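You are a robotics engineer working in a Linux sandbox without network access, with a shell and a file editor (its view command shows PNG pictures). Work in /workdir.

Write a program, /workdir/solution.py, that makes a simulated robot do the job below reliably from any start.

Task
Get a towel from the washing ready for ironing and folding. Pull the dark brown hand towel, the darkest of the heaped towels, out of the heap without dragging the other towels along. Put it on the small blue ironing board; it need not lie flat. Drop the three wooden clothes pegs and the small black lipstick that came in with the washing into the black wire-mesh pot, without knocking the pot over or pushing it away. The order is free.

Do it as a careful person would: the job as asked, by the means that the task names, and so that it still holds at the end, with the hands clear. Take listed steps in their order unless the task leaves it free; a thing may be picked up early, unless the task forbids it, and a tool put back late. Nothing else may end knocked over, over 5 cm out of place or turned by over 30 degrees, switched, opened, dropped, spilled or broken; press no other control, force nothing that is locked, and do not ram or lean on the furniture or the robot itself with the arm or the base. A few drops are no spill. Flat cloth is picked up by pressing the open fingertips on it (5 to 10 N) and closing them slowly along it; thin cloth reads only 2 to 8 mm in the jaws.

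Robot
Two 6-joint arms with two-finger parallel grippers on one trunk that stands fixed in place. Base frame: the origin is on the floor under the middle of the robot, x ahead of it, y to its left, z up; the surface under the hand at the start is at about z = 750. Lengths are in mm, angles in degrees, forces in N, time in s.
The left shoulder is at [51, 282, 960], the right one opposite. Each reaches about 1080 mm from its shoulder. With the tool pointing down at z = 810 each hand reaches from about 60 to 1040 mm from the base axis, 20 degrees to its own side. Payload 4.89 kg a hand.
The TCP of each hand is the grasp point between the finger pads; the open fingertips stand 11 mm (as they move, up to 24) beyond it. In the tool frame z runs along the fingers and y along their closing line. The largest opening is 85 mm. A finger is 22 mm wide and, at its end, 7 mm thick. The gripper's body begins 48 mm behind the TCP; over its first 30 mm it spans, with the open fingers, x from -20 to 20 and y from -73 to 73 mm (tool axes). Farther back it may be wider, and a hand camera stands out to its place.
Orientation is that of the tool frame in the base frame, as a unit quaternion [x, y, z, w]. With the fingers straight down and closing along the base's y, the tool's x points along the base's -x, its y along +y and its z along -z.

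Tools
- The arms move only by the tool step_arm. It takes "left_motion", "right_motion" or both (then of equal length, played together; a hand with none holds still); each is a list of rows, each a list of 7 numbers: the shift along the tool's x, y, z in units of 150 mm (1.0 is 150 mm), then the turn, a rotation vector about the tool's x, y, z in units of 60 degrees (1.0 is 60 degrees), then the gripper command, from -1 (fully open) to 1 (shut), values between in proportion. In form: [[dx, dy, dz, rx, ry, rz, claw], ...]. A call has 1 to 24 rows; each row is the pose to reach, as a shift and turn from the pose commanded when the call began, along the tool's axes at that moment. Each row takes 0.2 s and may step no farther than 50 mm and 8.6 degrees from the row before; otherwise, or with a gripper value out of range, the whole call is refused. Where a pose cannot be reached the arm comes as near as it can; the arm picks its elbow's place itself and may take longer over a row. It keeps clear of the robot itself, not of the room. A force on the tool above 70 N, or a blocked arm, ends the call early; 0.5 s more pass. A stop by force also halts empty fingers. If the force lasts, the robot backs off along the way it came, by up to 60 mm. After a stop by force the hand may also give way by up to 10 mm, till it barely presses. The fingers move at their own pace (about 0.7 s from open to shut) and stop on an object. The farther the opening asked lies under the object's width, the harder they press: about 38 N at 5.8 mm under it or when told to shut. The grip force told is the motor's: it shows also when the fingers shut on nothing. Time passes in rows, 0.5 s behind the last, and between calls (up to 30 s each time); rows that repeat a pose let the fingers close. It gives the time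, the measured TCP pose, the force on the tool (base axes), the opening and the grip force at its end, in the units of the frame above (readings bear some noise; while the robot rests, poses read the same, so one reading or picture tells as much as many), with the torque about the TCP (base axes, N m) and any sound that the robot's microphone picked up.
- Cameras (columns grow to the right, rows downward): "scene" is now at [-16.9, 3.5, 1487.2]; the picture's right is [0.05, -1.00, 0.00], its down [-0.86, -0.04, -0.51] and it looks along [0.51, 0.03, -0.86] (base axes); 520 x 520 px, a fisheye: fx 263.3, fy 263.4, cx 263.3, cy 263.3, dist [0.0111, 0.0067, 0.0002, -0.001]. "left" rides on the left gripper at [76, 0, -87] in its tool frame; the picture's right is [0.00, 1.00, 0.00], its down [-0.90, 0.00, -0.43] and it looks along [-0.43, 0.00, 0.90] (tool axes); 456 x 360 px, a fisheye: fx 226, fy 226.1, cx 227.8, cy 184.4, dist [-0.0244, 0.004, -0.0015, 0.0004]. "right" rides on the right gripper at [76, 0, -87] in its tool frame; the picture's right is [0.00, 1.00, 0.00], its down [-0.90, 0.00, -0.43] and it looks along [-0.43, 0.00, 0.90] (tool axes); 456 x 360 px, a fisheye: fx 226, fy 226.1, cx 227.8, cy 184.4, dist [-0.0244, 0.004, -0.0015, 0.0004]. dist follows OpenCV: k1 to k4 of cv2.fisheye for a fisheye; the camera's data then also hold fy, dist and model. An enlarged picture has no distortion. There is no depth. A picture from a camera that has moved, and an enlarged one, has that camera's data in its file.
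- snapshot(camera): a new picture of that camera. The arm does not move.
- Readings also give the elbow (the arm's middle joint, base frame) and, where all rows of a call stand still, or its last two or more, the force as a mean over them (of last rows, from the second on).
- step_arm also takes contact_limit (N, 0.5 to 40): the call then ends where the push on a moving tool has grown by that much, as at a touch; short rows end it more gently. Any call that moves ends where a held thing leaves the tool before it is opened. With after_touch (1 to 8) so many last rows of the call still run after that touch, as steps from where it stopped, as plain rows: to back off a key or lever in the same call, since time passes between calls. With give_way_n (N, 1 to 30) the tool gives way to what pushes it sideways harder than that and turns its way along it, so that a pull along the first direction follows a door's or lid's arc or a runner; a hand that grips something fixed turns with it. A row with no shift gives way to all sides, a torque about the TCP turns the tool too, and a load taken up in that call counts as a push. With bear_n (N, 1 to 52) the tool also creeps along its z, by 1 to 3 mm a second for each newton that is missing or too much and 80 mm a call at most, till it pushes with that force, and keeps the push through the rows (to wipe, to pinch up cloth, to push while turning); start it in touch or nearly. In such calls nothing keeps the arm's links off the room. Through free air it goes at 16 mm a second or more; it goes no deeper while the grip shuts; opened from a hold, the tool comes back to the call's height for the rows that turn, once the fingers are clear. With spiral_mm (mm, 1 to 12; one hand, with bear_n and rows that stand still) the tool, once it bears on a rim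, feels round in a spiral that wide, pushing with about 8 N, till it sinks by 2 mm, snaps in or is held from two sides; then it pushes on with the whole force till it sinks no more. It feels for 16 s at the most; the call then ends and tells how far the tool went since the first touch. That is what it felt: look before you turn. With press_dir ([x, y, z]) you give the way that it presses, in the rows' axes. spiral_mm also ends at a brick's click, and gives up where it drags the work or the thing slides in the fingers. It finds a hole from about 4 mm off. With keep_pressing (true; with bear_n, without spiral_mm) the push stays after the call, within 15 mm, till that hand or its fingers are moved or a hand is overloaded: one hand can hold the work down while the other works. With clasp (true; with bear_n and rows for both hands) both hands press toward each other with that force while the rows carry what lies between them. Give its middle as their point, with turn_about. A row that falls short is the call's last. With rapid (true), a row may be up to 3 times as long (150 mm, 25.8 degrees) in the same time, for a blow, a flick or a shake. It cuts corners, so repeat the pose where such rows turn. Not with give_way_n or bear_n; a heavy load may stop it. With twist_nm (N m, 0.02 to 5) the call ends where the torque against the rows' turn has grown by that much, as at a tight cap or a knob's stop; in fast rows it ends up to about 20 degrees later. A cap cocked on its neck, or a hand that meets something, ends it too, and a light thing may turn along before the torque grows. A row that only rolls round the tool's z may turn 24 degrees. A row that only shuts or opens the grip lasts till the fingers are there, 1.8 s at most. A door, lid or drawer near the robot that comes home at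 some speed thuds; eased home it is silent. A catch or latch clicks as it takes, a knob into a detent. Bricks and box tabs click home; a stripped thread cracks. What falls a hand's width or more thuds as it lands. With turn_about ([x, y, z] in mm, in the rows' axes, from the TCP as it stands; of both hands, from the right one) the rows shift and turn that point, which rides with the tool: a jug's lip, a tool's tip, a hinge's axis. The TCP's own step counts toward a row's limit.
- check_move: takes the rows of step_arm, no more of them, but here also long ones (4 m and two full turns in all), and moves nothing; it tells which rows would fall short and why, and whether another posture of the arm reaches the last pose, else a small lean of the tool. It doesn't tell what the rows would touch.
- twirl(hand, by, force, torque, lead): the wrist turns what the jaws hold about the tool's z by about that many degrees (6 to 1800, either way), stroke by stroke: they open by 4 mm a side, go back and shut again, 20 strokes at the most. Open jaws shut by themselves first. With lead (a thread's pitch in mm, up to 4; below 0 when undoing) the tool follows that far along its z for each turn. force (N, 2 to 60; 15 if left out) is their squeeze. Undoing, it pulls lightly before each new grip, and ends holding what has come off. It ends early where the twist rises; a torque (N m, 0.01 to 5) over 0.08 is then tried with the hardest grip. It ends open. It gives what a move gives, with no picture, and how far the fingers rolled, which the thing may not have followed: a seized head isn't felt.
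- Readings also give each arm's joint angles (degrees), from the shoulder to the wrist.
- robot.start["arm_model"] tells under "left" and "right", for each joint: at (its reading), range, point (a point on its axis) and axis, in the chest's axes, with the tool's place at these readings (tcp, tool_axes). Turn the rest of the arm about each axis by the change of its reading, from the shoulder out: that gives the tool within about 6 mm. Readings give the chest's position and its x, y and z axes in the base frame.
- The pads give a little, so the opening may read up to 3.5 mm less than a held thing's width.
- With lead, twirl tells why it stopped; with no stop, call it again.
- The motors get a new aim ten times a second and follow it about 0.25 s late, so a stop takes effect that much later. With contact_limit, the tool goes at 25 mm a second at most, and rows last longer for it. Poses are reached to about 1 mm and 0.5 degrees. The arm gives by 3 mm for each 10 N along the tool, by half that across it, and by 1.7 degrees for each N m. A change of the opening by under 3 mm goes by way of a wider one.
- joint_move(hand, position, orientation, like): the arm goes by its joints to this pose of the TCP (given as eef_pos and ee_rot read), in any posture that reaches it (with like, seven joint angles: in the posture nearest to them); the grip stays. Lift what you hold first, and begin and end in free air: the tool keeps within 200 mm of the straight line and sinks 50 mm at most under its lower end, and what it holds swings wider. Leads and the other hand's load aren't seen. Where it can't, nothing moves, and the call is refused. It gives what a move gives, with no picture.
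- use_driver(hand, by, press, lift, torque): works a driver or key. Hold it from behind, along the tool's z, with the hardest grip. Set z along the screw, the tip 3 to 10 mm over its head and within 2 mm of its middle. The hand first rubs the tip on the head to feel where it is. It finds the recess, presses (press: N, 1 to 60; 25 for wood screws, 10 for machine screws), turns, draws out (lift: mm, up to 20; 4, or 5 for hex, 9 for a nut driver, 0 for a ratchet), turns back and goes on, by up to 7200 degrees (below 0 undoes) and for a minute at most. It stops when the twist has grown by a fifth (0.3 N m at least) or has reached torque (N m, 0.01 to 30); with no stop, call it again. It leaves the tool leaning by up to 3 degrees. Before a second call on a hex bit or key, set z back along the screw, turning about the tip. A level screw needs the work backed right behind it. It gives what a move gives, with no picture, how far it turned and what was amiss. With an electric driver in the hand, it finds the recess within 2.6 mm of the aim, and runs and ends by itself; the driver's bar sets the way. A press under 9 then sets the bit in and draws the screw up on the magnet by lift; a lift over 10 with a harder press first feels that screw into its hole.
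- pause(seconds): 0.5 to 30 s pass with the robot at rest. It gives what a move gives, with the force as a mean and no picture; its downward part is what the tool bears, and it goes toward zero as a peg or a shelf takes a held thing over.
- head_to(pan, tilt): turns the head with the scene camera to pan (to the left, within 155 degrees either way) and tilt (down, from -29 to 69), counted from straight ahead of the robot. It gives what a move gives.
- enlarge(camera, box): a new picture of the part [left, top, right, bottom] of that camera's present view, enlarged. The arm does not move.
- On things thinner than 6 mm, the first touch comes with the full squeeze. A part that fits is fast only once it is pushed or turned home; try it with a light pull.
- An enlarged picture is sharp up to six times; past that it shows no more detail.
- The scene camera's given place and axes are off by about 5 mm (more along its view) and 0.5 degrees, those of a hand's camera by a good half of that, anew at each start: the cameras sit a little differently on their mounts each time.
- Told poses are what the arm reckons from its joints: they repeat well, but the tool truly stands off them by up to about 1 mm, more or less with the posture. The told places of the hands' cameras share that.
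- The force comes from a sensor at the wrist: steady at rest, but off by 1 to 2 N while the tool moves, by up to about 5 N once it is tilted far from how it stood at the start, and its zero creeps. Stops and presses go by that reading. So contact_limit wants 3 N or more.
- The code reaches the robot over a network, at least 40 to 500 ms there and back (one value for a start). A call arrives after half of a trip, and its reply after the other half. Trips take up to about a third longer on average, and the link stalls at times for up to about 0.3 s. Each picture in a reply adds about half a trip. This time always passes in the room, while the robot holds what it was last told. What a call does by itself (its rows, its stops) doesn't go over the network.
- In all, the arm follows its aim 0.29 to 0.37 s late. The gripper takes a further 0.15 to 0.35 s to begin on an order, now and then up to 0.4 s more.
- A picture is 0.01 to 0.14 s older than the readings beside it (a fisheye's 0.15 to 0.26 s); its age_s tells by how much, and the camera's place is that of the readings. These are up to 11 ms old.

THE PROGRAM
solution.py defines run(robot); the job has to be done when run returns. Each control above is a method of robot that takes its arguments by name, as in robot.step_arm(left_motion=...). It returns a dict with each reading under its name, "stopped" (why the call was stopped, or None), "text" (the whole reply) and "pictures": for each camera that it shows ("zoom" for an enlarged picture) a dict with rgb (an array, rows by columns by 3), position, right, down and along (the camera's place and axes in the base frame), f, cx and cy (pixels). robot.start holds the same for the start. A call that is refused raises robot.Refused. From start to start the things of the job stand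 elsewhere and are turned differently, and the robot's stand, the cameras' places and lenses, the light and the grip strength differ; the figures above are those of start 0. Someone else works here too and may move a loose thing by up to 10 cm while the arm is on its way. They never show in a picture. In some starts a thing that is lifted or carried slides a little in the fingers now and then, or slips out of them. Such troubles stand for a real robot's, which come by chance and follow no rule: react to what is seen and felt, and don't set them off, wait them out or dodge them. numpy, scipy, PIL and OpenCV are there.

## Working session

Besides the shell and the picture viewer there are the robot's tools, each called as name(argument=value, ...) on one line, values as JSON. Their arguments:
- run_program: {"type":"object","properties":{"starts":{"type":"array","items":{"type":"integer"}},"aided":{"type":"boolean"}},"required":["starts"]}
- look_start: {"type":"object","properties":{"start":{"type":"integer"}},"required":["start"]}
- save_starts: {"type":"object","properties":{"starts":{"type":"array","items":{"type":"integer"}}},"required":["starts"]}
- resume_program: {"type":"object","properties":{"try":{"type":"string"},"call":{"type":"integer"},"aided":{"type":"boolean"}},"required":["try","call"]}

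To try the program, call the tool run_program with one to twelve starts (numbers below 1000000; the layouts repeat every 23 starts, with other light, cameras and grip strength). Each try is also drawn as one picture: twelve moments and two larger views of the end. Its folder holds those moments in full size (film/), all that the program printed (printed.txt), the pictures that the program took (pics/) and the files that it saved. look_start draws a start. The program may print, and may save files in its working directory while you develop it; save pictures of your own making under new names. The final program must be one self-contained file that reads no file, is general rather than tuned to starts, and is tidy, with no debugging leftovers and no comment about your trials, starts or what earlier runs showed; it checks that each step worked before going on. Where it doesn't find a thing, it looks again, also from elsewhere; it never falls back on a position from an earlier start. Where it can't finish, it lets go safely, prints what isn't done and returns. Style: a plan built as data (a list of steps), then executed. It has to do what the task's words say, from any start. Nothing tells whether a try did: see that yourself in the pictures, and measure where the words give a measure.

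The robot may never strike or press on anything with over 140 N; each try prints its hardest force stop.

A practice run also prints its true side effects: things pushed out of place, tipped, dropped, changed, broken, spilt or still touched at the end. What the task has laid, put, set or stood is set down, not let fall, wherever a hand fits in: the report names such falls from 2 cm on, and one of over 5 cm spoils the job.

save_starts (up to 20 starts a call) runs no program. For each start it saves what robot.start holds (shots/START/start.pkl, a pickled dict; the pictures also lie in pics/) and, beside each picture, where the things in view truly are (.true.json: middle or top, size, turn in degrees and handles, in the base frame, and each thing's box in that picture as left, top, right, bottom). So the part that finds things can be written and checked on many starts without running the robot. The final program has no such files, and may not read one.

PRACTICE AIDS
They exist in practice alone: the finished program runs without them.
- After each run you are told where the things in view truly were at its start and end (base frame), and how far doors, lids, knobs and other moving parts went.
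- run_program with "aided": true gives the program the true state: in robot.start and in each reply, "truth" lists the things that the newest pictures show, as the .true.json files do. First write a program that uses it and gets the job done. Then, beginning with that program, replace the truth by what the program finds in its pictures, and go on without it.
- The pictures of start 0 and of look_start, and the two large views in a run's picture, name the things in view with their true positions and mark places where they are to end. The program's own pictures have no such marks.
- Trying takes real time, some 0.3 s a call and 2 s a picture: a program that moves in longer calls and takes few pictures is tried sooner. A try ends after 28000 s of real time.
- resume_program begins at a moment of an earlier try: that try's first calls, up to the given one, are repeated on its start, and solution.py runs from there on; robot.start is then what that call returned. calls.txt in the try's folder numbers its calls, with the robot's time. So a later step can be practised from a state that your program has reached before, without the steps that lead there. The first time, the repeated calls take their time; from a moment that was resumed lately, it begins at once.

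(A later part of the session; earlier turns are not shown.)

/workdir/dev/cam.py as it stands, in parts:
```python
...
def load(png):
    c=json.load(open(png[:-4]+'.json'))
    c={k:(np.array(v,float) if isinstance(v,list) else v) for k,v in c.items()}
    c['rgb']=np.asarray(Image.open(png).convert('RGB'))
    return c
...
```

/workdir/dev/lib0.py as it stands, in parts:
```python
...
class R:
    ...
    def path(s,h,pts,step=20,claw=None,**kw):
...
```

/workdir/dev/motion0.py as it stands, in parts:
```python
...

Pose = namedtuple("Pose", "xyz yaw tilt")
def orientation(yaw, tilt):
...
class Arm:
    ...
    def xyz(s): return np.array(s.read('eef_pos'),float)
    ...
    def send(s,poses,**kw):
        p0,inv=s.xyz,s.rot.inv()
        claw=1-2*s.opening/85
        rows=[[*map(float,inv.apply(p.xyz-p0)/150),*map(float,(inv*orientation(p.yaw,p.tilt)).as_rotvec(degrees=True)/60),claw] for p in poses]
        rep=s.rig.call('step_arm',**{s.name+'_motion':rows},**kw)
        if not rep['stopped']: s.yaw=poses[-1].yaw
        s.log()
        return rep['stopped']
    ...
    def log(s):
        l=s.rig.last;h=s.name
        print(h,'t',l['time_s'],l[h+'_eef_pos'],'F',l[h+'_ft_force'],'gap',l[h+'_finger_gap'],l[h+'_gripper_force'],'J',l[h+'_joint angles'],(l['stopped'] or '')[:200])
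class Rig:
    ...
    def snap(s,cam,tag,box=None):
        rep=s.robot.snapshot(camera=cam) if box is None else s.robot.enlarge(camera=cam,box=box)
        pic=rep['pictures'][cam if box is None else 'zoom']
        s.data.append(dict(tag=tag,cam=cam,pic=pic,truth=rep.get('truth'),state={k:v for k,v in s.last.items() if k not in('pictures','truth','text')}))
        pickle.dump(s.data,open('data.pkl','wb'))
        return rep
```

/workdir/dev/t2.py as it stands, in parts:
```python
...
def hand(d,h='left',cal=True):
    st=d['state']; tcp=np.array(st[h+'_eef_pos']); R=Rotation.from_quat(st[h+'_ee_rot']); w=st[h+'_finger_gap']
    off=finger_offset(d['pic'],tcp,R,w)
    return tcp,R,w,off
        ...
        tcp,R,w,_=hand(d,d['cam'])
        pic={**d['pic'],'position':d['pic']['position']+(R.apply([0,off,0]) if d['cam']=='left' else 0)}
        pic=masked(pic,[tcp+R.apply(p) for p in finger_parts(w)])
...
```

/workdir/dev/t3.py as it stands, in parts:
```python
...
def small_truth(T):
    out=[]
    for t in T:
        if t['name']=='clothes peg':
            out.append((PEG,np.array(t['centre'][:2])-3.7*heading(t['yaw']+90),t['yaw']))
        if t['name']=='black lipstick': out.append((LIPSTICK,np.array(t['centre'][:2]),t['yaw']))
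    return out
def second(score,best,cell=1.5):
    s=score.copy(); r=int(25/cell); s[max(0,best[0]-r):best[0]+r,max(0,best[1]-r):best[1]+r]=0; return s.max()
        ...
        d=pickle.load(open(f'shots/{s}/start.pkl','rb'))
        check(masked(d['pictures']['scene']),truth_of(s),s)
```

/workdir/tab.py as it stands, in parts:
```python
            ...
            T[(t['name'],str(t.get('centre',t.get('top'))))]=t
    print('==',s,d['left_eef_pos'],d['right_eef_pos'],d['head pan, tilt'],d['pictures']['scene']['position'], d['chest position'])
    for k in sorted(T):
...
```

View /workdir/v/a.png

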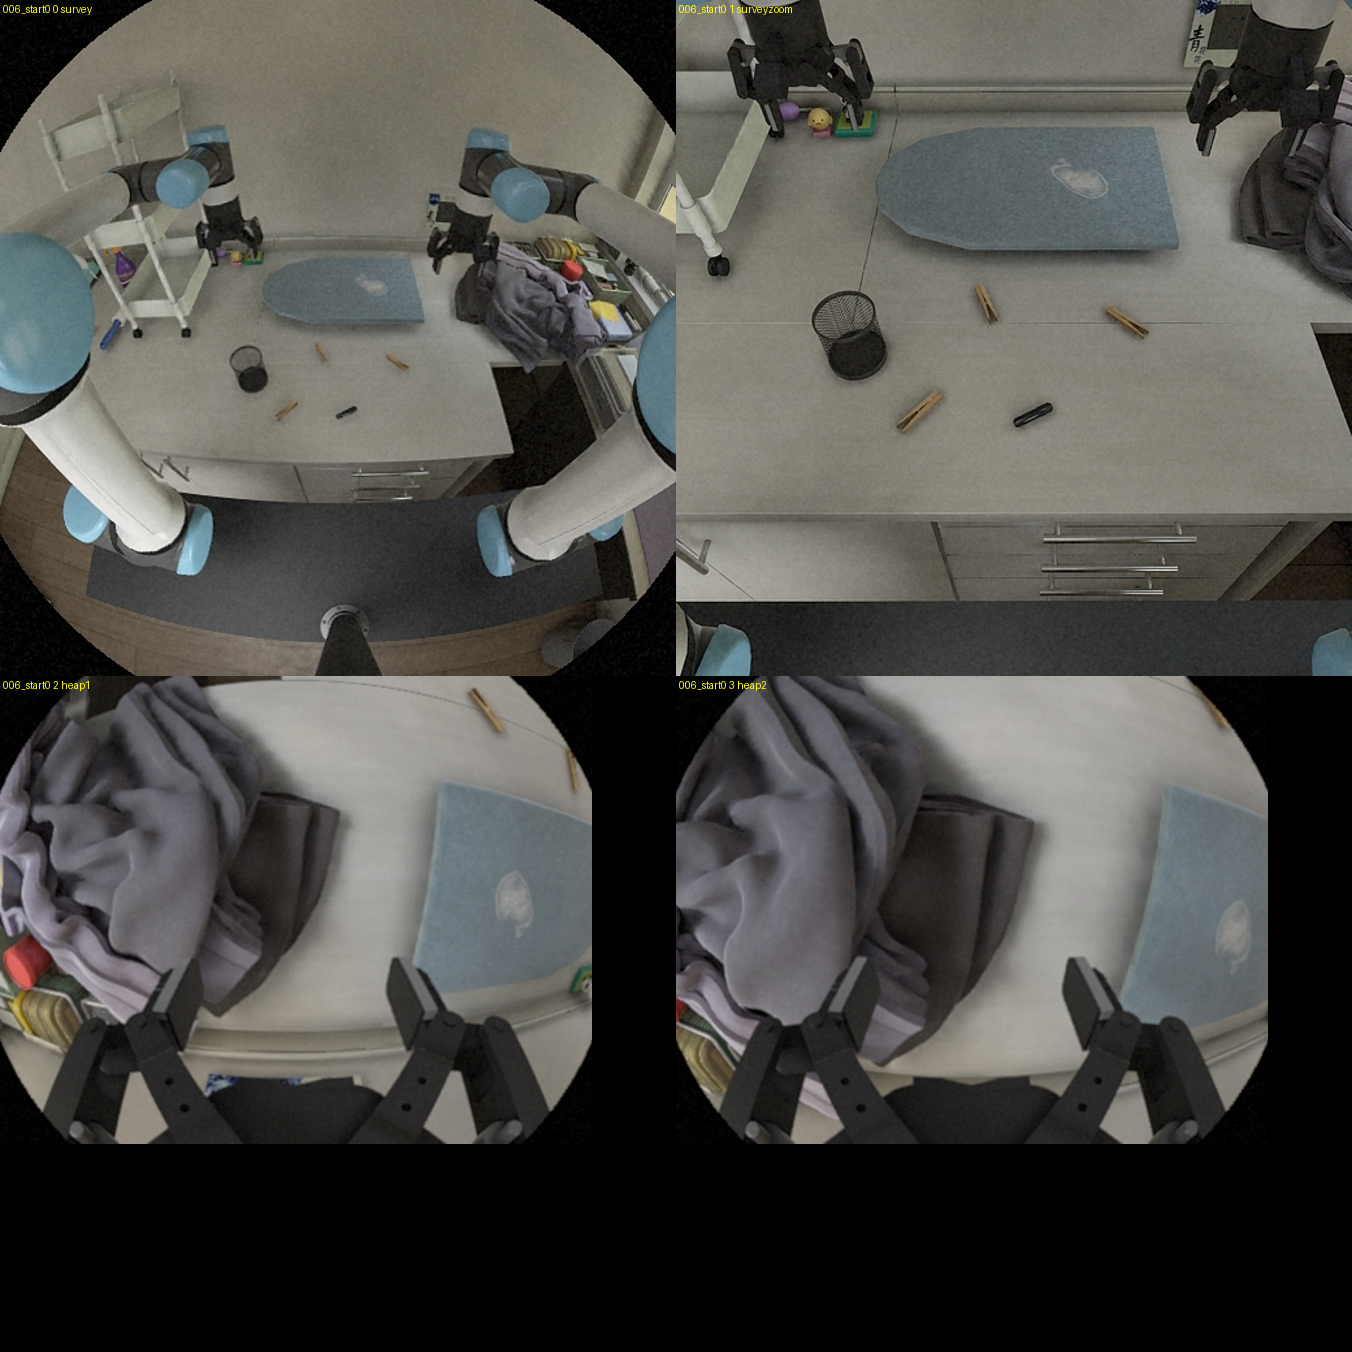

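```bash
cd /workdir; cat dev/e3.py; for s in 0 23 1; do echo == $s; cut -c1-200 runs/005_start$s/printed.txt | tail -22; done; python - <<'E'
import json,numpy as np
for s in range(23):
    T=json.load(open(f'shots/{s}/pics/000_scene.true.json'))['things']
    b=[t['top'] for t in T if 'board' in t['name'] and 'top' in t][0]
    sm=[t['centre'] for t in T if t['name'] in('clothes peg','black lipstick')]
    pot=[t['centre'] for t in T if 'pot' in t['name']][0]
    print(s,np.round(b[:2]),np.round(pot[:2]),'far',round(max(np.hypot(c[0]-60,c[1]-420) for c in sm)),'near',round(min(np.hypot(c[0]-60,c[1]-420) for c in sm)))
E
```

```text
def run(robot):
    b=R(robot); h='right'
    V={2.9:1,-20.7:2,-18.5:3}[robot.start['head pan, tilt'][0]]
    o=np.array([t['centre'] for t in robot.start['truth'] if 'dark brown' in t['name']][0])-[838,-501,763]
    b.go(h,o+[775,-405,900],down(0),claw=-0.6); b.snap(h)
    b.go(h,o+[775,-405,805],down(0))
    rep=b.go(h,o+[775,-405,760],down(0),step=5,contact_limit=4)
    rep=b.hold(h,[-0.6]*2+list(np.linspace(-0.6,1,10))+[1]*3,bear_n=7)
    p=b.pose(h)[0]
    if V==1: P=[([0,0,120],0),([0,0,240],-10),([0,20,380],-25)]
    if V==2: P=[([0,-20,120],0),([10,-100,240],-10),([20,-130,400],-30)]
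    if V==3: P=[([-60,0,100],0),([-130,-20,200],0),([-190,-20,360],0)]
    for d,t in P:
        b.path(h,[(p+d,down(0,t))],step=15)
    b.snap('left')
    b.path(h,[(o+[780,-200,1190],down(0,-25))],step=30)
    b.snap(h)
    b.note(robot.head_to(pan=-20,tilt=42)); b.snap('scene')
== 0
 right t 4.3 pos [774.5, -404.8, 804.5] F [-0.9, 0.0, 0.9] gap 68.5 gf 0.1 J [-9.6, 42.0, 0.0, 83.9, 125.8, 89.9, -9.6] stop None []
 right t 6.4 pos [775.7, -406.2, 785.1] F [-1.2, 0.1, 3.5] gap 68.5 gf 0.3 J [-9.6, 43.6, 0.0, 84.3, 128.0, 90.3, -9.5] stop stopped in row 7 (right hand): the force on the tool changed by as much as 
hold right t 11.5 pos [775.9, -406.8, 790.5] F [1.1, -3.8, 7.0] gap 14.7 gf 35.6 J [-9.6, 43.3, 0.0, 84.0, 127.4, 90.5, -9.5] stop None []
 right t 14.0 pos [774.9, -406.1, 907.3] F [-0.1, -1.1, -1.7] gap 14.4 gf 35.0 J [-9.7, 35.1, 0.0, 78.6, 113.5, 89.9, -10.0] stop None []
     dark brown hand towel [832.0, -470.0, 804.0] [[916.0, -608.0, 753.0], [652.0, -483.0, 753.0], [682.0, -487.0, 761.0], [896.0, -630.0, 764.0]] 921.0 0.22
     slate grey hand towel [714.0, -571.0, 817.0] [[862.0, -522.0, 846.0], [518.0, -547.0, 735.0], [559.0, -687.0, 819.0], [881.0, -698.0, 753.0]] 893.0 0.25
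     dark mauve bath towel [741.0, -637.0, 794.0] [[913.0, -489.0, 787.0], [585.0, -786.0, 753.0], [529.0, -709.0, 808.0], [847.0, -463.0, 905.0]] 905.0 0.11
     mauve grey bath towel [786.0, -715.0, 822.0] [[948.0, -511.0, 803.0], [533.0, -766.0, 811.0], [579.0, -838.0, 812.0], [929.0, -509.0, 879.0]] 890.0 0.13
 right t 16.8 pos [775.9, -407.3, 1030.2] F [0.1, -0.2, -1.9] gap 14.1 gf 34.0 J [-10.5, 25.2, 0.0, 78.5, 113.5, 87.8, -10.5] stop None []
     dark brown hand towel [820.0, -415.0, 891.0] [[874.0, -544.0, 753.0], [722.0, -339.0, 825.0], [711.0, -386.0, 854.0], [882.0, -518.0, 759.0]] 1038.0 0.13
     slate grey hand towel [712.0, -571.0, 810.0] [[854.0, -520.0, 838.0], [518.0, -546.0, 735.0], [559.0, -688.0, 819.0], [881.0, -697.0, 753.0]] 888.0 0.24
     dark mauve bath towel [739.0, -632.0, 791.0] [[898.0, -443.0, 816.0], [585.0, -786.0, 753.0], [529.0, -709.0, 808.0], [839.0, -503.0, 909.0]] 909.0 0.11
     mauve grey bath towel [787.0, -712.0, 815.0] [[917.0, -491.0, 765.0], [533.0, -767.0, 811.0], [580.0, -838.0, 814.0], [937.0, -505.0, 837.0]] 890.0 0.13
 right t 19.7 pos [775.5, -386.0, 1170.1] F [-0.3, -0.4, -0.2] gap 14.1 gf 33.6 J [-9.4, 16.0, 0.0, 77.0, 117.7, 86.2, -8.5] stop None []
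     dark brown hand towel [814.0, -387.0, 1034.0] [[831.0, -435.0, 828.0], [768.0, -334.0, 952.0], [754.0, -398.0, 979.0], [861.0, -419.0, 859.0]] 1181.0 0.09
     slate grey hand towel [714.0, -563.0, 804.0] [[863.0, -501.0, 816.0], [518.0, -548.0, 734.0], [559.0, -688.0, 819.0], [881.0, -697.0, 753.0]] 866.0 0.26
     dark brown hand towel [812.0, -390.0, 1034.0] [[830.0, -436.0, 828.0], [768.0, -334.0, 953.0], [753.0, -400.0, 979.0], [859.0, -428.0, 859.0]] 1181.0 0.09
     slate grey hand towel [714.0, -563.0, 804.0] [[863.0, -501.0, 816.0], [518.0, -548.0, 734.0], [559.0, -688.0, 819.0], [881.0, -697.0, 753.0]] 866.0 0.26
 right t 22.4 pos [780.0, -200.2, 1190.0] F [0.3, -0.8, -0.8] gap 14.1 gf 33.7 J [7.9, 21.9, 0.0, 66.3, 113.2, 93.5, 7.2] stop None []
     dark brown hand towel [817.0, -203.0, 1054.0] [[842.0, -246.0, 847.0], [773.0, -149.0, 972.0], [757.0, -214.0, 999.0], [867.0, -237.0, 879.0]] 1201.0 0.09
     dark brown hand towel [817.0, -210.0, 1054.0] [[833.0, -272.0, 852.0], [771.0, -162.0, 969.0], [758.0, -217.0, 999.0], [861.0, -258.0, 882.0]] 1201.0 0.09
     dark brown hand towel [817.0, -201.0, 1053.0] [[836.0, -243.0, 847.0], [773.0, -143.0, 974.0], [758.0, -208.0, 999.0], [859.0, -233.0, 878.0]] 1201.0 0.09
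== 23
     dark brown hand towel [834.0, -481.0, 805.0] [[917.0, -614.0, 753.0], [648.0, -473.0, 754.0], [681.0, -497.0, 758.0], [897.0, -637.0, 764.0]] 921.0 0.21
     slate grey hand towel [715.0, -574.0, 818.0] [[866.0, -527.0, 846.0], [519.0, -546.0, 735.0], [559.0, -687.0, 819.0], [882.0, -702.0, 753.0]] 895.0 0.25
     dark mauve bath towel [742.0, -640.0, 794.0] [[916.0, -498.0, 787.0], [585.0, -786.0, 753.0], [528.0, -709.0, 808.0], [853.0, -471.0, 907.0]] 907.0 0.11
     mauve grey bath towel [785.0, -717.0, 824.0] [[952.0, -516.0, 807.0], [533.0, -766.0, 811.0], [577.0, -838.0, 809.0], [928.0, -512.0, 881.0]] 891.0 0.13
 right t 16.4 pos [785.7, -505.7, 1030.2] F [0.0, 0.5, -3.6] gap 16.4 gf 24.9 J [-18.4, 27.1, 0.0, 75.8, 112.7, 86.8, -18.1] stop None []
     dark brown hand towel [831.0, -496.0, 898.0] [[891.0, -590.0, 754.0], [703.0, -475.0, 839.0], [693.0, -511.0, 868.0], [893.0, -567.0, 761.0]] 1042.0 0.11
     slate grey hand towel [720.0, -593.0, 821.0] [[868.0, -564.0, 859.0], [526.0, -526.0, 745.0], [559.0, -687.0, 819.0], [882.0, -703.0, 752.0]] 912.0 0.22
     dark mauve bath towel [743.0, -643.0, 799.0] [[905.0, -486.0, 847.0], [585.0, -786.0, 753.0], [528.0, -709.0, 808.0], [867.0, -575.0, 931.0]] 931.0 0.1
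     mauve grey bath towel [789.0, -719.0, 817.0] [[933.0, -505.0, 779.0], [533.0, -766.0, 811.0], [580.0, -838.0, 813.0], [951.0, -532.0, 879.0]] 890.0 0.13
 right t 19.3 pos [796.6, -536.3, 1188.8] F [-0.3, 0.3, -3.0] gap 16.0 gf 24.1 J [-23.0, 18.1, 0.0, 73.8, 119.8, 78.7, -20.2] stop None []
     dark brown hand towel [841.0, -532.0, 1059.0] [[811.0, -489.0, 854.0], [768.0, -467.0, 992.0], [777.0, -580.0, 1002.0], [858.0, -490.0, 883.0]] 1204.0 0.1
     slate grey hand towel [722.0, -571.0, 805.0] [[872.0, -522.0, 816.0], [524.0, -528.0, 745.0], [559.0, -687.0, 819.0], [882.0, -703.0, 752.0]] 871.0 0.25
     mauve grey bath towel [788.0, -717.0, 815.0] [[914.0, -502.0, 754.0], [533.0, -766.0, 811.0], [580.0, -838.0, 813.0], [939.0, -515.0, 842.0]] 890.0 0.13
     dark mauve bath towel [743.0, -631.0, 783.0] [[907.0, -434.0, 754.0], [585.0, -786.0, 753.0], [528.0, -709.0, 808.0], [852.0, -431.0, 823.0]] 846.0 0.12
     dark brown hand towel [841.0, -532.0, 1059.0] [[811.0, -488.0, 854.0], [768.0, -466.0, 993.0], [777.0, -579.0, 1002.0], [857.0, -490.0, 883.0]] 1204.0 0.1
     slate grey hand towel [722.0, -571.0, 805.0] [[872.0, -522.0, 816.0], [524.0, -528.0, 745.0], [559.0, -687.0, 819.0], [882.0, -703.0, 752.0]] 871.0 0.25
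     mauve grey bath towel [788.0, -717.0, 815.0] [[914.0, -502.0, 754.0], [533.0, -766.0, 811.0], [580.0, -838.0, 813.0], [939.0, -515.0, 842.0]] 890.0 0.13
     dark mauve bath towel [743.0, -631.0, 783.0] [[907.0, -434.0, 754.0], [585.0, -786.0, 753.0], [528.0, -709.0, 808.0], [852.0, -431.0, 823.0]] 846.0 0.12
 right t 22.4 pos [779.5, -200.2, 1188.6] F [0.9, -0.7, -2.9] gap 16.0 gf 24.9 J [7.9, 22.0, 0.0, 66.3, 113.0, 93.5, 7.0] stop None []
     dark brown hand towel [818.0, -193.0, 1056.0] [[785.0, -162.0, 850.0], [737.0, -138.0, 990.0], [749.0, -242.0, 1003.0], [827.0, -148.0, 880.0]] 1201.0 0.09
     dark brown hand towel [818.0, -195.0, 1056.0] [[786.0, -171.0, 850.0], [739.0, -143.0, 988.0], [749.0, -247.0, 1004.0], [826.0, -154.0, 879.0]] 1201.0 0.09
     dark brown hand towel [820.0, -199.0, 1057.0] [[793.0, -176.0, 849.0], [744.0, -140.0, 988.0], [749.0, -245.0, 1004.0], [834.0, -164.0, 879.0]] 1202.0 0.09
== 1
hold right t 11.4 pos [826.5, -406.2, 789.9] F [1.4, -3.7, 7.3] gap 14.8 gf 34.3 J [-9.0, 49.1, 0.0, 72.7, 122.0, 90.3, -8.6] stop None []
 right t 13.7 pos [765.2, -406.1, 885.8] F [0.9, -0.6, -2.5] gap 13.9 gf 34.2 J [-9.9, 35.1, 0.0, 82.2, 117.2, 89.6, -10.0] stop None []
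     dark brown hand towel [844.0, -464.0, 793.0] [[954.0, -588.0, 753.0], [673.0, -517.0, 753.0], [707.0, -526.0, 760.0], [938.0, -614.0, 762.0]] 896.0 0.23
     slate grey hand towel [748.0, -567.0, 819.0] [[888.0, -504.0, 843.0], [567.0, -563.0, 717.0], [609.0, -689.0, 820.0], [924.0, -678.0, 753.0]] 893.0 0.24
     dark mauve bath towel [782.0, -632.0, 793.0] [[931.0, -470.0, 783.0], [635.0, -786.0, 753.0], [579.0, -711.0, 808.0], [864.0, -435.0, 889.0]] 889.0 0.11
     mauve grey bath towel [834.0, -708.0, 819.0] [[971.0, -484.0, 800.0], [583.0, -769.0, 812.0], [632.0, -837.0, 813.0], [972.0, -497.0, 868.0]] 890.0 0.14
 right t 16.1 pos [697.1, -426.2, 990.6] F [0.7, 0.2, -2.7] gap 13.9 gf 33.7 J [-12.7, 20.8, 0.0, 87.7, 108.4, 89.9, -12.8] stop None []
     dark brown hand towel [757.0, -428.0, 856.0] [[896.0, -544.0, 754.0], [619.0, -378.0, 787.0], [630.0, -428.0, 811.0], [890.0, -516.0, 761.0]] 1003.0 0.15
     slate grey hand towel [739.0, -574.0, 816.0] [[862.0, -500.0, 841.0], [569.0, -568.0, 712.0], [609.0, -690.0, 820.0], [924.0, -677.0, 753.0]] 900.0 0.23
     dark mauve bath towel [771.0, -627.0, 793.0] [[842.0, -410.0, 812.0], [635.0, -786.0, 753.0], [579.0, -711.0, 808.0], [842.0, -459.0, 902.0]] 902.0 0.11
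     mauve grey bath towel [833.0, -704.0, 809.0] [[926.0, -471.0, 758.0], [583.0, -770.0, 812.0], [632.0, -837.0, 813.0], [970.0, -489.0, 816.0]] 890.0 0.14
 right t 19.2 pos [635.8, -425.7, 1149.4] F [-0.1, 0.0, -1.5] gap 13.9 gf 33.3 J [-13.9, 9.3, 0.0, 78.9, 88.1, 90.2, -13.9] stop None []
     dark brown hand towel [659.0, -422.0, 1004.0] [[717.0, -435.0, 804.0], [560.0, -395.0, 942.0], [553.0, -434.0, 975.0], [730.0, -448.0, 824.0]] 1164.0 0.09
     slate grey hand towel [740.0, -565.0, 808.0] [[867.0, -487.0, 819.0], [568.0, -568.0, 712.0], [609.0, -690.0, 820.0], [924.0, -677.0, 753.0]] 876.0 0.24
     dark mauve bath towel [771.0, -623.0, 784.0] [[836.0, -400.0, 754.0], [635.0, -786.0, 753.0], [579.0, -711.0, 808.0], [830.0, -407.0, 828.0]] 848.0 0.12
     dark brown hand towel [659.0, -423.0, 1004.0] [[717.0, -434.0, 804.0], [560.0, -400.0, 942.0], [552.0, -434.0, 975.0], [730.0, -448.0, 824.0]] 1165.0 0.09
     slate grey hand towel [740.0, -565.0, 808.0] [[867.0, -487.0, 819.0], [568.0, -568.0, 712.0], [609.0, -690.0, 820.0], [924.0, -677.0, 753.0]] 877.0 0.24
     dark mauve bath towel [771.0, -623.0, 784.0] [[836.0, -400.0, 754.0], [635.0, -786.0, 753.0], [579.0, -711.0, 808.0], [830.0, -407.0, 828.0]] 848.0 0.12
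 right t 22.2 pos [829.2, -199.5, 1191.9] F [-0.3, -0.2, -0.9] gap 13.9 gf 33.0 J [7.3, 29.4, 0.0, 54.9, 109.2, 93.0, 6.4] stop None []
     dark brown hand towel [875.0, -198.0, 1055.0] [[913.0, -258.0, 853.0], [811.0, -133.0, 983.0], [804.0, -201.0, 1001.0], [937.0, -232.0, 881.0]] 1202.0 0.1
     dark brown hand towel [873.0, -201.0, 1054.0] [[911.0, -267.0, 854.0], [812.0, -145.0, 978.0], [804.0, -203.0, 1001.0], [930.0, -240.0, 880.0]] 1201.0 0.09
     dark brown hand towel [867.0, -201.0, 1054.0] [[873.0, -268.0, 851.0], [810.0, -118.0, 988.0], [804.0, -201.0, 1001.0], [895.0, -238.0, 877.0]] 1201.0 0.09
0 [820. -40.] [494. 240.] far 754 near 443
1 [870. -40.] [529. 317.] far 807 near 494
2 [820.  10.] [600. 344.] far 643 near 438
3 [920.  10.] [647. 430.] far 803 near 448
4 [820.  10.] [445. 419.] far 620 near 444
5 [820.  10.] [495. 449.] far 697 near 546
6 [920. -40.] [562. 364.] far 771 near 668
7 [870.  10.] [705. 386.] far 683 near 470
8 [920. -40.] [525. 162.] far 820 near 581
9 [820.  10.] [587. 448.] far 758 near 431
10 [820.  10.] [646. 406.] far 677 near 508
11 [920.  60.] [517. 460.] far 750 near 617
12 [820.  60.] [584. 397.] far 793 near 363
13 [920. -40.] [470. 203.] far 933 near 600
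14 [920.  60.] [618. 318.] far 764 near 565
15 [870.  10.] [674. 387.] far 714 near 374
16 [870. -40.] [482. 344.] far 695 near 501
17 [870. -40.] [442. 230.] far 684 near 364
18 [820.  60.] [677. 449.] far 600 near 473
19 [820.  10.] [383. 401.] far 727 near 413
20 [920.  60.] [490. 224.] far 691 near 450
21 [870. -40.] [475. 372.] far 806 near 429
22 [870.  10.] [430. 300.] far 683 near 481
```

```bash
cd /workdir; cp dev/main.py dev/main_v0.py; cat > dev/main.py <<'EOF'
"""Sort the washing: pegs and lipstick into the mesh pot, the dark towel onto the ironing board.

Lengths are in mm, angles in degrees, forces in N; places are in the robot's base frame.
"""
import itertools
import math
from collections import Counter, namedtuple
from contextlib import suppress
from functools import partial

import cv2
import numpy as np
from scipy import ndimage
from scipy.spatial.transform import Rotation

# A pose of the TCP: fingers down, turned by yaw about the vertical, then by tilt about the
# closing line. A positive tilt raises the hand camera, a negative one points the fingers ahead.
Pose = namedtuple("Pose", "xyz yaw tilt")
Kind = namedtuple("Kind", "name length width height")
Thing = namedtuple("Thing", "kind xy angle")
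Towels = namedtuple("Towels", "view dark others")
Grasp = namedtuple("Grasp", "cost arm thing pose opening")
Step = namedtuple("Step", "goal action done tries essential", defaults=[False])

PEG = Kind("clothes peg", 72.0, 15.0, 10.0)
LIPSTICK = Kind("lipstick", 56.0, 14.0, 14.0)
WANTED = {PEG: 3, LIPSTICK: 1}

TABLE_Z = 750.0
BOARD_TOP = TABLE_Z + 50.0
BOARD_SLAB = 18.0
POT_TOP = TABLE_Z + 98.0
POT_RADIUS = 41.0
HEAP_TOP = TABLE_Z + 160.0
TOWEL_HANG = 345.0          # how far the pinched towel hangs below the TCP

TRAVEL_Z = POT_TOP + 72.0   # at this TCP height the hand and a small load pass over the pot
LOOK_Z = BOARD_TOP + 35.0   # the TCP's height for the last look at a small thing
SEARCH_Z = TABLE_Z + 280.0
FULL_OPENING = 85.0
PINCH_OPENING = 66.0
EMPTY_GAP = 1.2
GRIP_DEPTH = 18.0           # from the TCP along the fingers to the middle of a small thing
DROP_YAW, DROP_TILT = -90.0, 55.0
HEAD_TILT = 46.0
PARKED = {"left": Pose(np.array([480.0, 360.0, 1180.0]), 0.0, 0.0),
          "right": Pose(np.array([480.0, -620.0, 1180.0]), 0.0, 0.0)}


class Setback(Exception):
    """A step did not work out and may be tried again."""


# ---------------------------------------------------------------- geometry

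def heading(angle):
    return np.array([math.cos(math.radians(angle)), math.sin(math.radians(angle))])


def apart(one, other):
    """The level distance between two places."""
    return math.hypot(one[0] - other[0], one[1] - other[1])


def around(xy, reach):
    return np.asarray(xy[:2]) - reach, np.asarray(xy[:2]) + reach


def orientation(pose):
    return Rotation.from_euler("ZY", [pose.yaw, 180.0 + pose.tilt], degrees=True)


def at_height(pose, z):
    return pose._replace(xyz=np.append(pose.xyz[:2], z))


def shifted(pose, shift):
    return pose._replace(xyz=pose.xyz + shift)


def alike(one, other):
    """Whether two poses differ, but for their heights, by no more than a small correction."""
    return apart(one.xyz, other.xyz) < 25 and abs(one.yaw - other.yaw) < 35


def between(start, end, count):
    """Evenly spaced poses after start, up to and including end."""
    return [Pose(*(a + (b - a) * (i + 1) / count for a, b in zip(start, end)))
            for i in range(count)]


def bar_coordinates(xy, centre, angle):
    """Distances along and across a bar from its middle."""
    return (xy - centre) @ heading(angle), (xy - centre) @ heading(angle + 90)


def outside(xy, thing):
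    """How far points lie outside a small thing's outline (below zero: inside)."""
    along, across = np.abs(bar_coordinates(xy, thing.xy, thing.angle))
    return np.maximum(along - thing.kind.length / 2, across - thing.kind.width / 2)


def fingertip(opening):
    """How far the fingertips stand beyond the TCP; they advance on an arc as they close."""
    return math.sqrt(57.5 ** 2 - (opening / 2 - 5.5) ** 2) - 33.0


def finger_parts(opening):
    """The corners, in the tool frame, of convex pieces that enclose fingers and palm."""
    y, z = opening / 2, fingertip(opening)
    outlines = [(11.0, [(y, z), (y + 7.5, z), (y + 7.5, z - 38), (y, z - 38)]),
                (9.0, [(y + 7, z - 5), (y + 14, z - 12), (y + 16, z - 42), (y + 7, z - 42)]),
                (20.0, [(y, z - 38), (y + 15, z - 38), (30, -70), (8, -70)]),
                (14.0, [(y + 12, z - 42), (y + 30, z - 45), (70, -66), (70, -90)]),
                (30.0, [(0, -62), (38, -62), (38, -80), (0, -80)])]
    return [np.array([(x, side * a, b) for x in (-half, half) for a, b in outline])
            for half, outline in outlines for side in (-1, 1)]


def hand_points(opening):
    """Points all over the hand and its camera, in the tool frame."""
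    camera = np.array(list(itertools.product((38, 98), (-22, 22), (-72, -115))), float)
    points = [(a + (b - a) * share)
              for part in finger_parts(opening) + [camera]
              for a, b in itertools.combinations(part, 2) for share in (0, 0.5, 1)]
    return np.unique(np.round(points, 1), axis=0)


class Board:
    """The ironing board's outline, seen from above."""

    def __init__(self, outline):
        self.outline = outline
        self.low, self.high = outline.min(axis=0), outline.max(axis=0)
        self.area = cv2.contourArea(outline.astype(np.float32))
        # The middle of the full-width part; the board narrows toward its left end.
        self.middle = (self.low + self.high) / 2 - (0.0, 50.0)

    def distance(self, xy):
        """How far points lie outside the outline (below zero: inside)."""
        edges = np.roll(self.outline, -1, axis=0) - self.outline
        normals = edges[:, ::-1] * (1, -1) / np.linalg.norm(edges, axis=1, keepdims=True)
        return (xy @ normals.T - (normals * self.outline).sum(axis=1)).max(axis=-1)


class Room:
    """The parts of the workplace, told from where the board is first seen."""

    def __init__(self, board):
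        self.counter = (board.low - (410.0, 175.0), board.high + (0.0, 300.0))
        self.towel_area = (board.low - (140.0, 480.0), board.high + (60.0, 40.0))
        self.trolley_corner = np.array([board.low[0] - 25.0, board.high[1] + 190.0])

    def trolley_distance(self, xy):
        return np.linalg.norm(np.maximum(self.trolley_corner - xy, 0.0), axis=-1)


# ---------------------------------------------------------------- pictures

def project(picture, points):
    """Pixel places (column, row) of points in the base frame."""
    offset = np.asarray(points, float) - picture["position"]
    x, y, z = (offset @ picture[axis] for axis in ("right", "down", "along"))
    if picture.get("model") == "fisheye":
        radius = np.hypot(x, y) + 1e-9
        angle = np.arctan2(radius, z)
        scale = angle * np.polyval([*picture["dist"][::-1], 1.0], angle ** 2) / radius
    else:
        scale = 1.0 / np.maximum(z, 1e-3)
    return np.stack([picture["cx"] + picture["f"] * x * scale,
                     picture["cy"] + picture.get("fy", picture["f"]) * y * scale], axis=-1)


def masked(picture, solids=()):
    """The picture with a mask "clear" that leaves out these convex solids and the lens's rim."""
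    rows, columns = np.indices(picture["rgb"].shape[:2])
    clear = picture.get("clear", np.ones(rows.shape, np.uint8)).copy()
    if picture.get("model") == "fisheye":
        clear[np.hypot(columns - picture["cx"], rows - picture["cy"]) > 0.97 * picture["f"]] = 0
    for corners in solids:
        outline = cv2.convexHull(np.clip(project(picture, corners), -9999, 9999).astype(np.int32))
        cv2.fillConvexPoly(clear, outline, 0)
        cv2.polylines(clear, [outline], True, 0, 7)
    return {**picture, "clear": clear}


def pot_solid(pot):
    return [(*(pot + (POT_RADIUS + 3) * heading(angle)), z)
            for angle in range(0, 360, 15) for z in (TABLE_Z, POT_TOP)]


def ramp(values, low, high):
    return np.clip((values - low) / (high - low), 0.0, 1.0).astype(np.float32)


class TopView:
    """A picture redrawn on a level plane, with its colours told against the counter's."""

    def __init__(self, picture, z, area, cell, blur):
        self.cell = cell
        x, y = np.meshgrid(*(np.arange(low, high, cell) for low, high in zip(*area)),
                           indexing="ij")
        self.xy = np.dstack([x, y])
        pixels = project(picture, np.dstack([x, y, np.full_like(x, z)])).astype(np.float32)
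        self.seen = cv2.remap(picture["clear"], pixels, None, cv2.INTER_NEAREST) > 0
        rgb = cv2.remap(picture["rgb"].astype(np.float32), pixels, None, cv2.INTER_LINEAR,
                        borderMode=cv2.BORDER_REPLICATE)
        colour = np.log(ndimage.gaussian_filter(rgb, (blur / cell, blur / cell, 0)) + 3.0)
        if self.seen.any():
            # The counter is the brightest large surface.
            shown = colour[self.seen]
            low, high = np.percentile(shown[:, 0], [70, 92], method="nearest")
            colour -= np.median(shown[(shown[:, 0] >= low) & (shown[:, 0] <= high)], axis=0)
        colour[~self.seen] = 0.0
        self.light = colour.mean(axis=2)
        self.warmth = colour[..., 0] - colour[..., 2]
        self.purple = (colour[..., 0] + colour[..., 2]) / 2 - colour[..., 1]

    def disc(self, diameter):
        size = int(diameter / self.cell) | 1
        return cv2.getStructuringElement(cv2.MORPH_ELLIPSE, (size, size))

    def opened(self, mask, diameter):
        """The mask without its parts narrower than diameter."""
        return cv2.morphologyEx(mask.astype(np.uint8), cv2.MORPH_OPEN, self.disc(diameter)) > 0

    def largest(self, mask, least_area):
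        """The mask's largest patch, or None if that is too small."""
        labels, count = ndimage.label(mask)
        areas = np.bincount(labels.ravel(), minlength=2)[1:] * self.cell ** 2
        return labels == areas.argmax() + 1 if count and areas.max() >= least_area else None


# ---------------------------------------------------------------- finding things

def find_board(picture):
    """The large blue patch; its top and its underside must both fall within the blue."""
    area = ((450.0, -500.0), (1250.0, 550.0))
    top, under = (TopView(picture, z, area, 2.5, blur=3.0)
                  for z in (BOARD_TOP, BOARD_TOP - BOARD_SLAB))
    blue = [(view.warmth < -0.13) & (view.purple < 0.03) & (view.light > -0.8)
            for view in (top, under)]
    patch = top.largest(top.opened(blue[0] & blue[1], 25), 20000)
    if patch is None:
        return None
    hull = cv2.convexHull(top.xy[patch].astype(np.float32))
    return Board(cv2.approxPolyDP(hull, 3.0, True)[:, 0].astype(float))


def find_pot(picture, area):
    """The middle of the pot: a thin dark ring of the pot's size at the height of its rim."""
    margin = POT_RADIUS + 8
    view = TopView(picture, POT_TOP - 2, (area[0] - margin, area[1] + margin), 1.5, blur=0.7)
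    pad = int(margin / view.cell)
    rows, columns = view.light.shape

    def sample(layer, radius, angle):
        i, j = np.round(radius * heading(angle) / view.cell).astype(int) + pad
        return layer[i:i + rows - 2 * pad, j:j + columns - 2 * pad]

    angles = range(0, 360, 6)
    total = seen = 0.0
    for angle in angles:
        inner, ring, outer = (sample(view.light, POT_RADIUS + gap, angle) for gap in (-10, -2, 4))
        visible = sample(view.seen, POT_RADIUS - 2, angle) & sample(view.seen, margin - 4, angle)
        contrast = 0.7 * ramp(outer - ring, 0.1, 0.6) + 0.3 * ramp(inner - ring, 0.05, 0.4)
        total, seen = total + visible * contrast, seen + visible
    score = ndimage.gaussian_filter(total / np.maximum(seen, 0.4 * len(angles)), 0.7)
    best = np.unravel_index(score.argmax(), score.shape)
    DEBUG['pot'] = (score, best)
    return view.xy[best[0] + pad, best[1] + pad] if score[best] > 0.58 else None


def fit_bar(thing, xy, evidence):
    """The thing moved and turned onto the evidence near it, and that evidence's length."""
    for _ in range(3):
        along, across = np.abs(bar_coordinates(xy, thing.xy, thing.angle))
        body = (along < thing.kind.length / 2 + 12) & (across < thing.kind.width / 2 + 3)
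        points, weights = xy[body], evidence[body] + 1e-6
        spread = np.cov(points.T, aweights=weights)
        angle = math.degrees(math.atan2(2 * spread[0, 1], spread[0, 0] - spread[1, 1])) / 2
        thing = Thing(thing.kind, np.average(points, axis=0, weights=weights), angle)
    return thing, math.sqrt(12 * np.linalg.eigvalsh(spread)[1])


def find_bars(view, evidence, kind):
    """Bars of this kind's size that the evidence fills, with bare counter round them."""
    reach = int((kind.length / 2 + 20) / view.cell)
    grid = np.dstack(np.mgrid[-reach:reach + 1, -reach:reach + 1]) * view.cell
    angles = range(0, 180, 10)
    scores = []
    for angle in angles:
        distance = outside(grid, Thing(kind, 0.0, angle))
        body, border = distance <= 0, (distance > 3) & (distance < 9)
        kernel = body / body.sum() - 0.8 * border / border.sum()
        scores.append(cv2.filter2D(evidence, -1, kernel, borderType=cv2.BORDER_CONSTANT))
    best, score = np.argmax(scores, axis=0), np.max(scores, axis=0)
    bare = view.seen & (view.light > -0.7) & (view.warmth < 0.2)
    things = []
    while score.max() > 0.45:
        cell = np.unravel_index(score.argmax(), score.shape)
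        DEBUG['q'] = float(score[cell])
        window = tuple(slice(max(index - reach, 0), index + reach + 1) for index in cell)
        xy = view.xy[window]
        thing, length = fit_bar(Thing(kind, view.xy[cell], angles[best[cell]]), xy,
                                evidence[window])
        distance = outside(xy, thing)
        score[window][distance < kind.width / 2 + 2] = score[cell] = 0.0
        bare_area = bare[window][(distance > 5) & (distance < 15)].sum() * view.cell ** 2
        bare_share = bare_area / (20 * (kind.length + kind.width + 40))
        DEBUG.setdefault('bars', []).append((kind.name, thing.xy.round(0).tolist(), round(thing.angle), round(DEBUG['q'], 2), round(length), round(bare_share, 2)))
        if 0.72 < length / kind.length < 1.2 and bare_share > 0.62:
            things.append(thing)
    return things


def find_small_things(picture, area, pot):
    """Pegs (wood-coloured bars) and the lipstick (a black bar) outside the pot."""
    picture = masked(picture, [] if pot is None else [pot_solid(pot)])
    view = TopView(picture, TABLE_Z + 6, area, 1.5, blur=0.8)
    wood = ramp(view.warmth, 0.15, 0.4) * (view.light > -1.3)
    shade = cv2.morphologyEx(view.light, cv2.MORPH_BLACKHAT, view.disc(45))
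    black = ramp(shade, 0.45, 0.85) * (view.warmth < 0.35)
    return find_bars(view, wood, PEG) + find_bars(view, black, LIPSTICK)


def find_towels(picture, z, area):
    """The dark towel's patch and the other towels' in a top view; None without the dark one.

    The dark brown towel is as dark as the shadows of the others, but they are bluish or mauve.
    """
    view = TopView(picture, z, area, 2.0, blur=3.5)
    cloth = view.light < -0.55
    brown = view.warmth - np.maximum(view.purple - 0.04, 0.0) > -0.01
    patch = view.largest(view.opened(cloth & brown & (view.light < -0.75), 30), 6000)
    if patch is None:
        return None
    dark = ndimage.binary_fill_holes(patch)
    return Towels(view, dark, view.opened(cloth & ~brown, 16) & ~dark)


def finger_offset(picture, tcp, rotation, opening):
    """How far the hand camera truly stands off its told place along the closing line.

    The fingers are mirror images, so their axis of symmetry in the picture marks the tool's.
    """
    tip = tcp + rotation.apply([11.0, 0.0, fingertip(opening) - 12])
    (column, row), (edge, _) = project(picture, [tip, tip + rotation.apply([0, opening / 2, 0])])
    band = np.log(picture["rgb"][int(row) - 10:int(row) + 10].mean(axis=(0, 2)) + 3.0)
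    span = np.arange(edge - column - 6, edge - column + 36)
    shifts = np.arange(-16.0, 16.0, 0.25)
    right, left = (np.interp(column + shifts[:, None] + side * span, np.arange(len(band)), band)
                   for side in (1, -1))
    shift = shifts[np.abs(right - left).sum(axis=1).argmin()]
    return -shift * opening / 2 / (edge - column)


# ---------------------------------------------------------------- choosing how to grip

def crowding(distances, wanted):
    """A cost that is nought with the wanted clearance and one at a touch."""
    return max(0.0, 1.0 - np.min(distances, initial=wanted) / wanted) ** 2


def grasp_options(thing, neighbours, pot, board):
    """Ways to take a small thing across its width, as (cost, pose, opening).

    The hand may be skewed, leaned or set off the middle to keep clear of what is near.
    """
    for opening in (36.0, 25.0, 46.0):
        hand = hand_points(opening)
        for turn, skew, tilt in itertools.product((0, 180), (0, -15, 15, -30, 30), (0, -12, -24)):
            pose = Pose(np.zeros(3), thing.angle + turn + skew, tilt)
            points = orientation(pose).apply(hand)
            heights = points[:, 2] - points[:, 2].min() + TABLE_Z
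            grip = orientation(pose).apply([0.0, 0.0, GRIP_DEPTH])[:2]
            for along, across in itertools.product((0, -14, 14), (0.0, -2.5, 2.5)):
                xy = (thing.xy + along * heading(thing.angle)
                      + across * heading(thing.angle + 90) - grip)
                places = xy + points[:, :2]
                tips = places[heights < TABLE_Z + 4.9]
                to_pot = np.linalg.norm(places[heights < POT_TOP + 8] - pot, axis=1) - POT_RADIUS
                to_thing = outside(tips, thing)
                if to_pot.min() < 6 or to_thing.min() < 1.5:
                    continue
                cost = (4 * crowding(to_pot, 28) + 4 * crowding(to_thing, 8)
                        + 2 * crowding(board.distance(places[heights < BOARD_TOP + 6]), 25)
                        + 4 * sum(crowding(outside(tips, other), 8) for other in neighbours)
                        + (skew / 40) ** 2 + (tilt / 30) ** 2 + abs(along) / 70
                        + abs(across) / 50 + abs(opening - 36) / 200)
                yield cost, pose._replace(xyz=np.append(xy, TABLE_Z - points[:, 2].min())), opening


def choose_pinch(towels):
    """The place and yaw that keep both open fingers farthest inside the dark towel."""
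    view = towels.view
    room = ndimage.distance_transform_edt(np.pad(towels.dark, 1))[1:-1, 1:-1] * view.cell
    if towels.others.any():
        room = np.minimum(room, ndimage.distance_transform_edt(~towels.others) * view.cell - 14)
    choices = []
    for yaw in range(-40, 41, 10):
        tips = [(across * heading(yaw + 90) + along * heading(yaw)) / view.cell
                for across in np.array([-1, 0, 1]) * (PINCH_OPENING / 2 + 4) for along in (-16, 16)]
        least = np.min([ndimage.shift(room, -tip, order=1) for tip in tips], axis=0)
        score = ndimage.gaussian_filter(least + 0.1 * room, 2.0) - 0.1 * abs(yaw)
        best = np.unravel_index(score.argmax(), score.shape)
        choices.append((score[best], tuple(view.xy[best]), yaw))
    _, xy, yaw = max(choices)
    return np.array(xy), yaw


# ---------------------------------------------------------------- the robot

class Rig:
    """The robot with its latest readings and its scene camera."""

    def __init__(self, robot):
        self.robot = robot
        self.readings = dict(robot.start)

    def call(self, control, **arguments):
        try:
            reply = getattr(self.robot, control)(**arguments)
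        except self.robot.Refused as refusal:
            raise Setback(f"the robot refused: {refusal}") from refusal
        self.readings.update(reply)
        return reply

    def snapshot(self, camera):
        return masked(self.call("snapshot", camera=camera)["pictures"][camera])

    def enlarge(self, picture, area):
        """The part of the scene picture that shows this area of the counter, enlarged."""
        pixels = project(picture, [(x, y, TABLE_Z) for x, y in itertools.product(*zip(*area))])
        box = np.clip([pixels.min(axis=0), pixels.max(axis=0)], 0, picture["rgb"].shape[1::-1])
        reply = self.call("enlarge", camera="scene", box=box.astype(int).ravel().tolist())
        return masked(reply["pictures"]["zoom"])


class Arm:
    """One arm with its gripper and its hand camera."""

    def __init__(self, rig, name):
        self.rig, self.name = rig, name
        self.model = {key: np.array(value, float)
                      for key, value in rig.readings["arm_model"][name].items()}
        self.chest = np.array(rig.readings["chest position"], float)
        self.shoulder = self.chest + self.model["point"][0]
        self.opening = FULL_OPENING
        self.source = None          # while the hand holds something: the pose it took it in
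        self.camera_offsets = []

    def reading(self, name):
        return np.array(self.rig.readings[f"{self.name}_{name}"], float)

    @property
    def rotation(self):
        return Rotation.from_quat(self.reading("ee_rot"))

    @property
    def pose(self):
        """The measured pose; the first and last joints tell which whole turn its yaw is in."""
        axes, angles = self.rotation.as_matrix(), self.reading("joint angles")
        yaw = math.degrees(math.atan2(-axes[0, 1], axes[1, 1]))
        return Pose(self.reading("eef_pos"), yaw + 360 * round((angles[6] - angles[0] - yaw) / 360),
                    math.degrees(math.atan2(axes[2, 0], -axes[2, 2])))

    @property
    def holding(self):
        return self.source is not None and self.reading("finger_gap") > EMPTY_GAP

    def bearing(self, xy):
        return math.degrees(math.atan2(xy[1] - self.shoulder[1], xy[0] - self.shoulder[0]))

    def chain(self, angles):
        """The joints' places and axes, and the tool's place and axes, at these joint angles."""
        turn, shift, places, axes = np.eye(3), self.chest, [], []
        for point, axis, change in zip(self.model["point"], self.model["axis"],
                                       np.radians(angles - self.model["at"])):
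            places.append(turn @ point + shift)
            axes.append(turn @ axis)
            step = cv2.Rodrigues(axes[-1] * change)[0]
            turn, shift = step @ turn, step @ (shift - places[-1]) + places[-1]
        return (np.array(places), np.array(axes),
                turn @ self.model["tcp"] + shift, turn @ self.model["tool_axes"].T)

    def joint_places(self, goal):
        """Where the joints come to lie at this pose; None if it is not well within reach."""
        angles, (low, high) = self.reading("joint angles"), self.model["range"].T
        margin = np.minimum(14.0, (high - low) / 2)
        for pose in between(self.pose, goal, 16) + [goal] * 10:
            places, axes, tcp, turn = self.chain(angles)
            twist = cv2.Rodrigues(orientation(pose).as_matrix() @ turn.T)[0].ravel()
            error = np.append(pose.xyz - tcp, 300 * twist)
            effect = np.hstack([np.cross(axes, tcp - places), 300 * axes])
            change = np.linalg.solve(effect @ effect.T + 200 * np.eye(len(angles)), effect @ error)
            angles = np.clip(angles + np.degrees(change).clip(-25, 25), low + margin, high - margin)
        return places if np.linalg.norm(error) < 2 else None

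    def reaching(self, xy, z, yaw=None):
        """The pose at this place with the fingers pointing ahead no more than the reach needs."""
        for tilt in range(0, -61, -5):
            pose = Pose(np.append(xy, z), self.bearing(xy) if yaw is None else yaw, tilt)
            if self.joint_places(pose) is not None:
                return pose
        raise Setback(f"the {self.name} arm does not reach {np.round(xy)}")

    def play(self, rows, **options):
        """Send rows of (shift, turn, opening); returns why the robot stopped, or None."""
        motion = [[*(shift / 150).tolist(), *(turn / 60).tolist(), 1 - 2 * opening / FULL_OPENING]
                  for shift, turn, opening in rows]
        return self.rig.call("step_arm", **{f"{self.name}_motion": motion}, **options)["stopped"]

    def move(self, *way, stride=40.0, **options):
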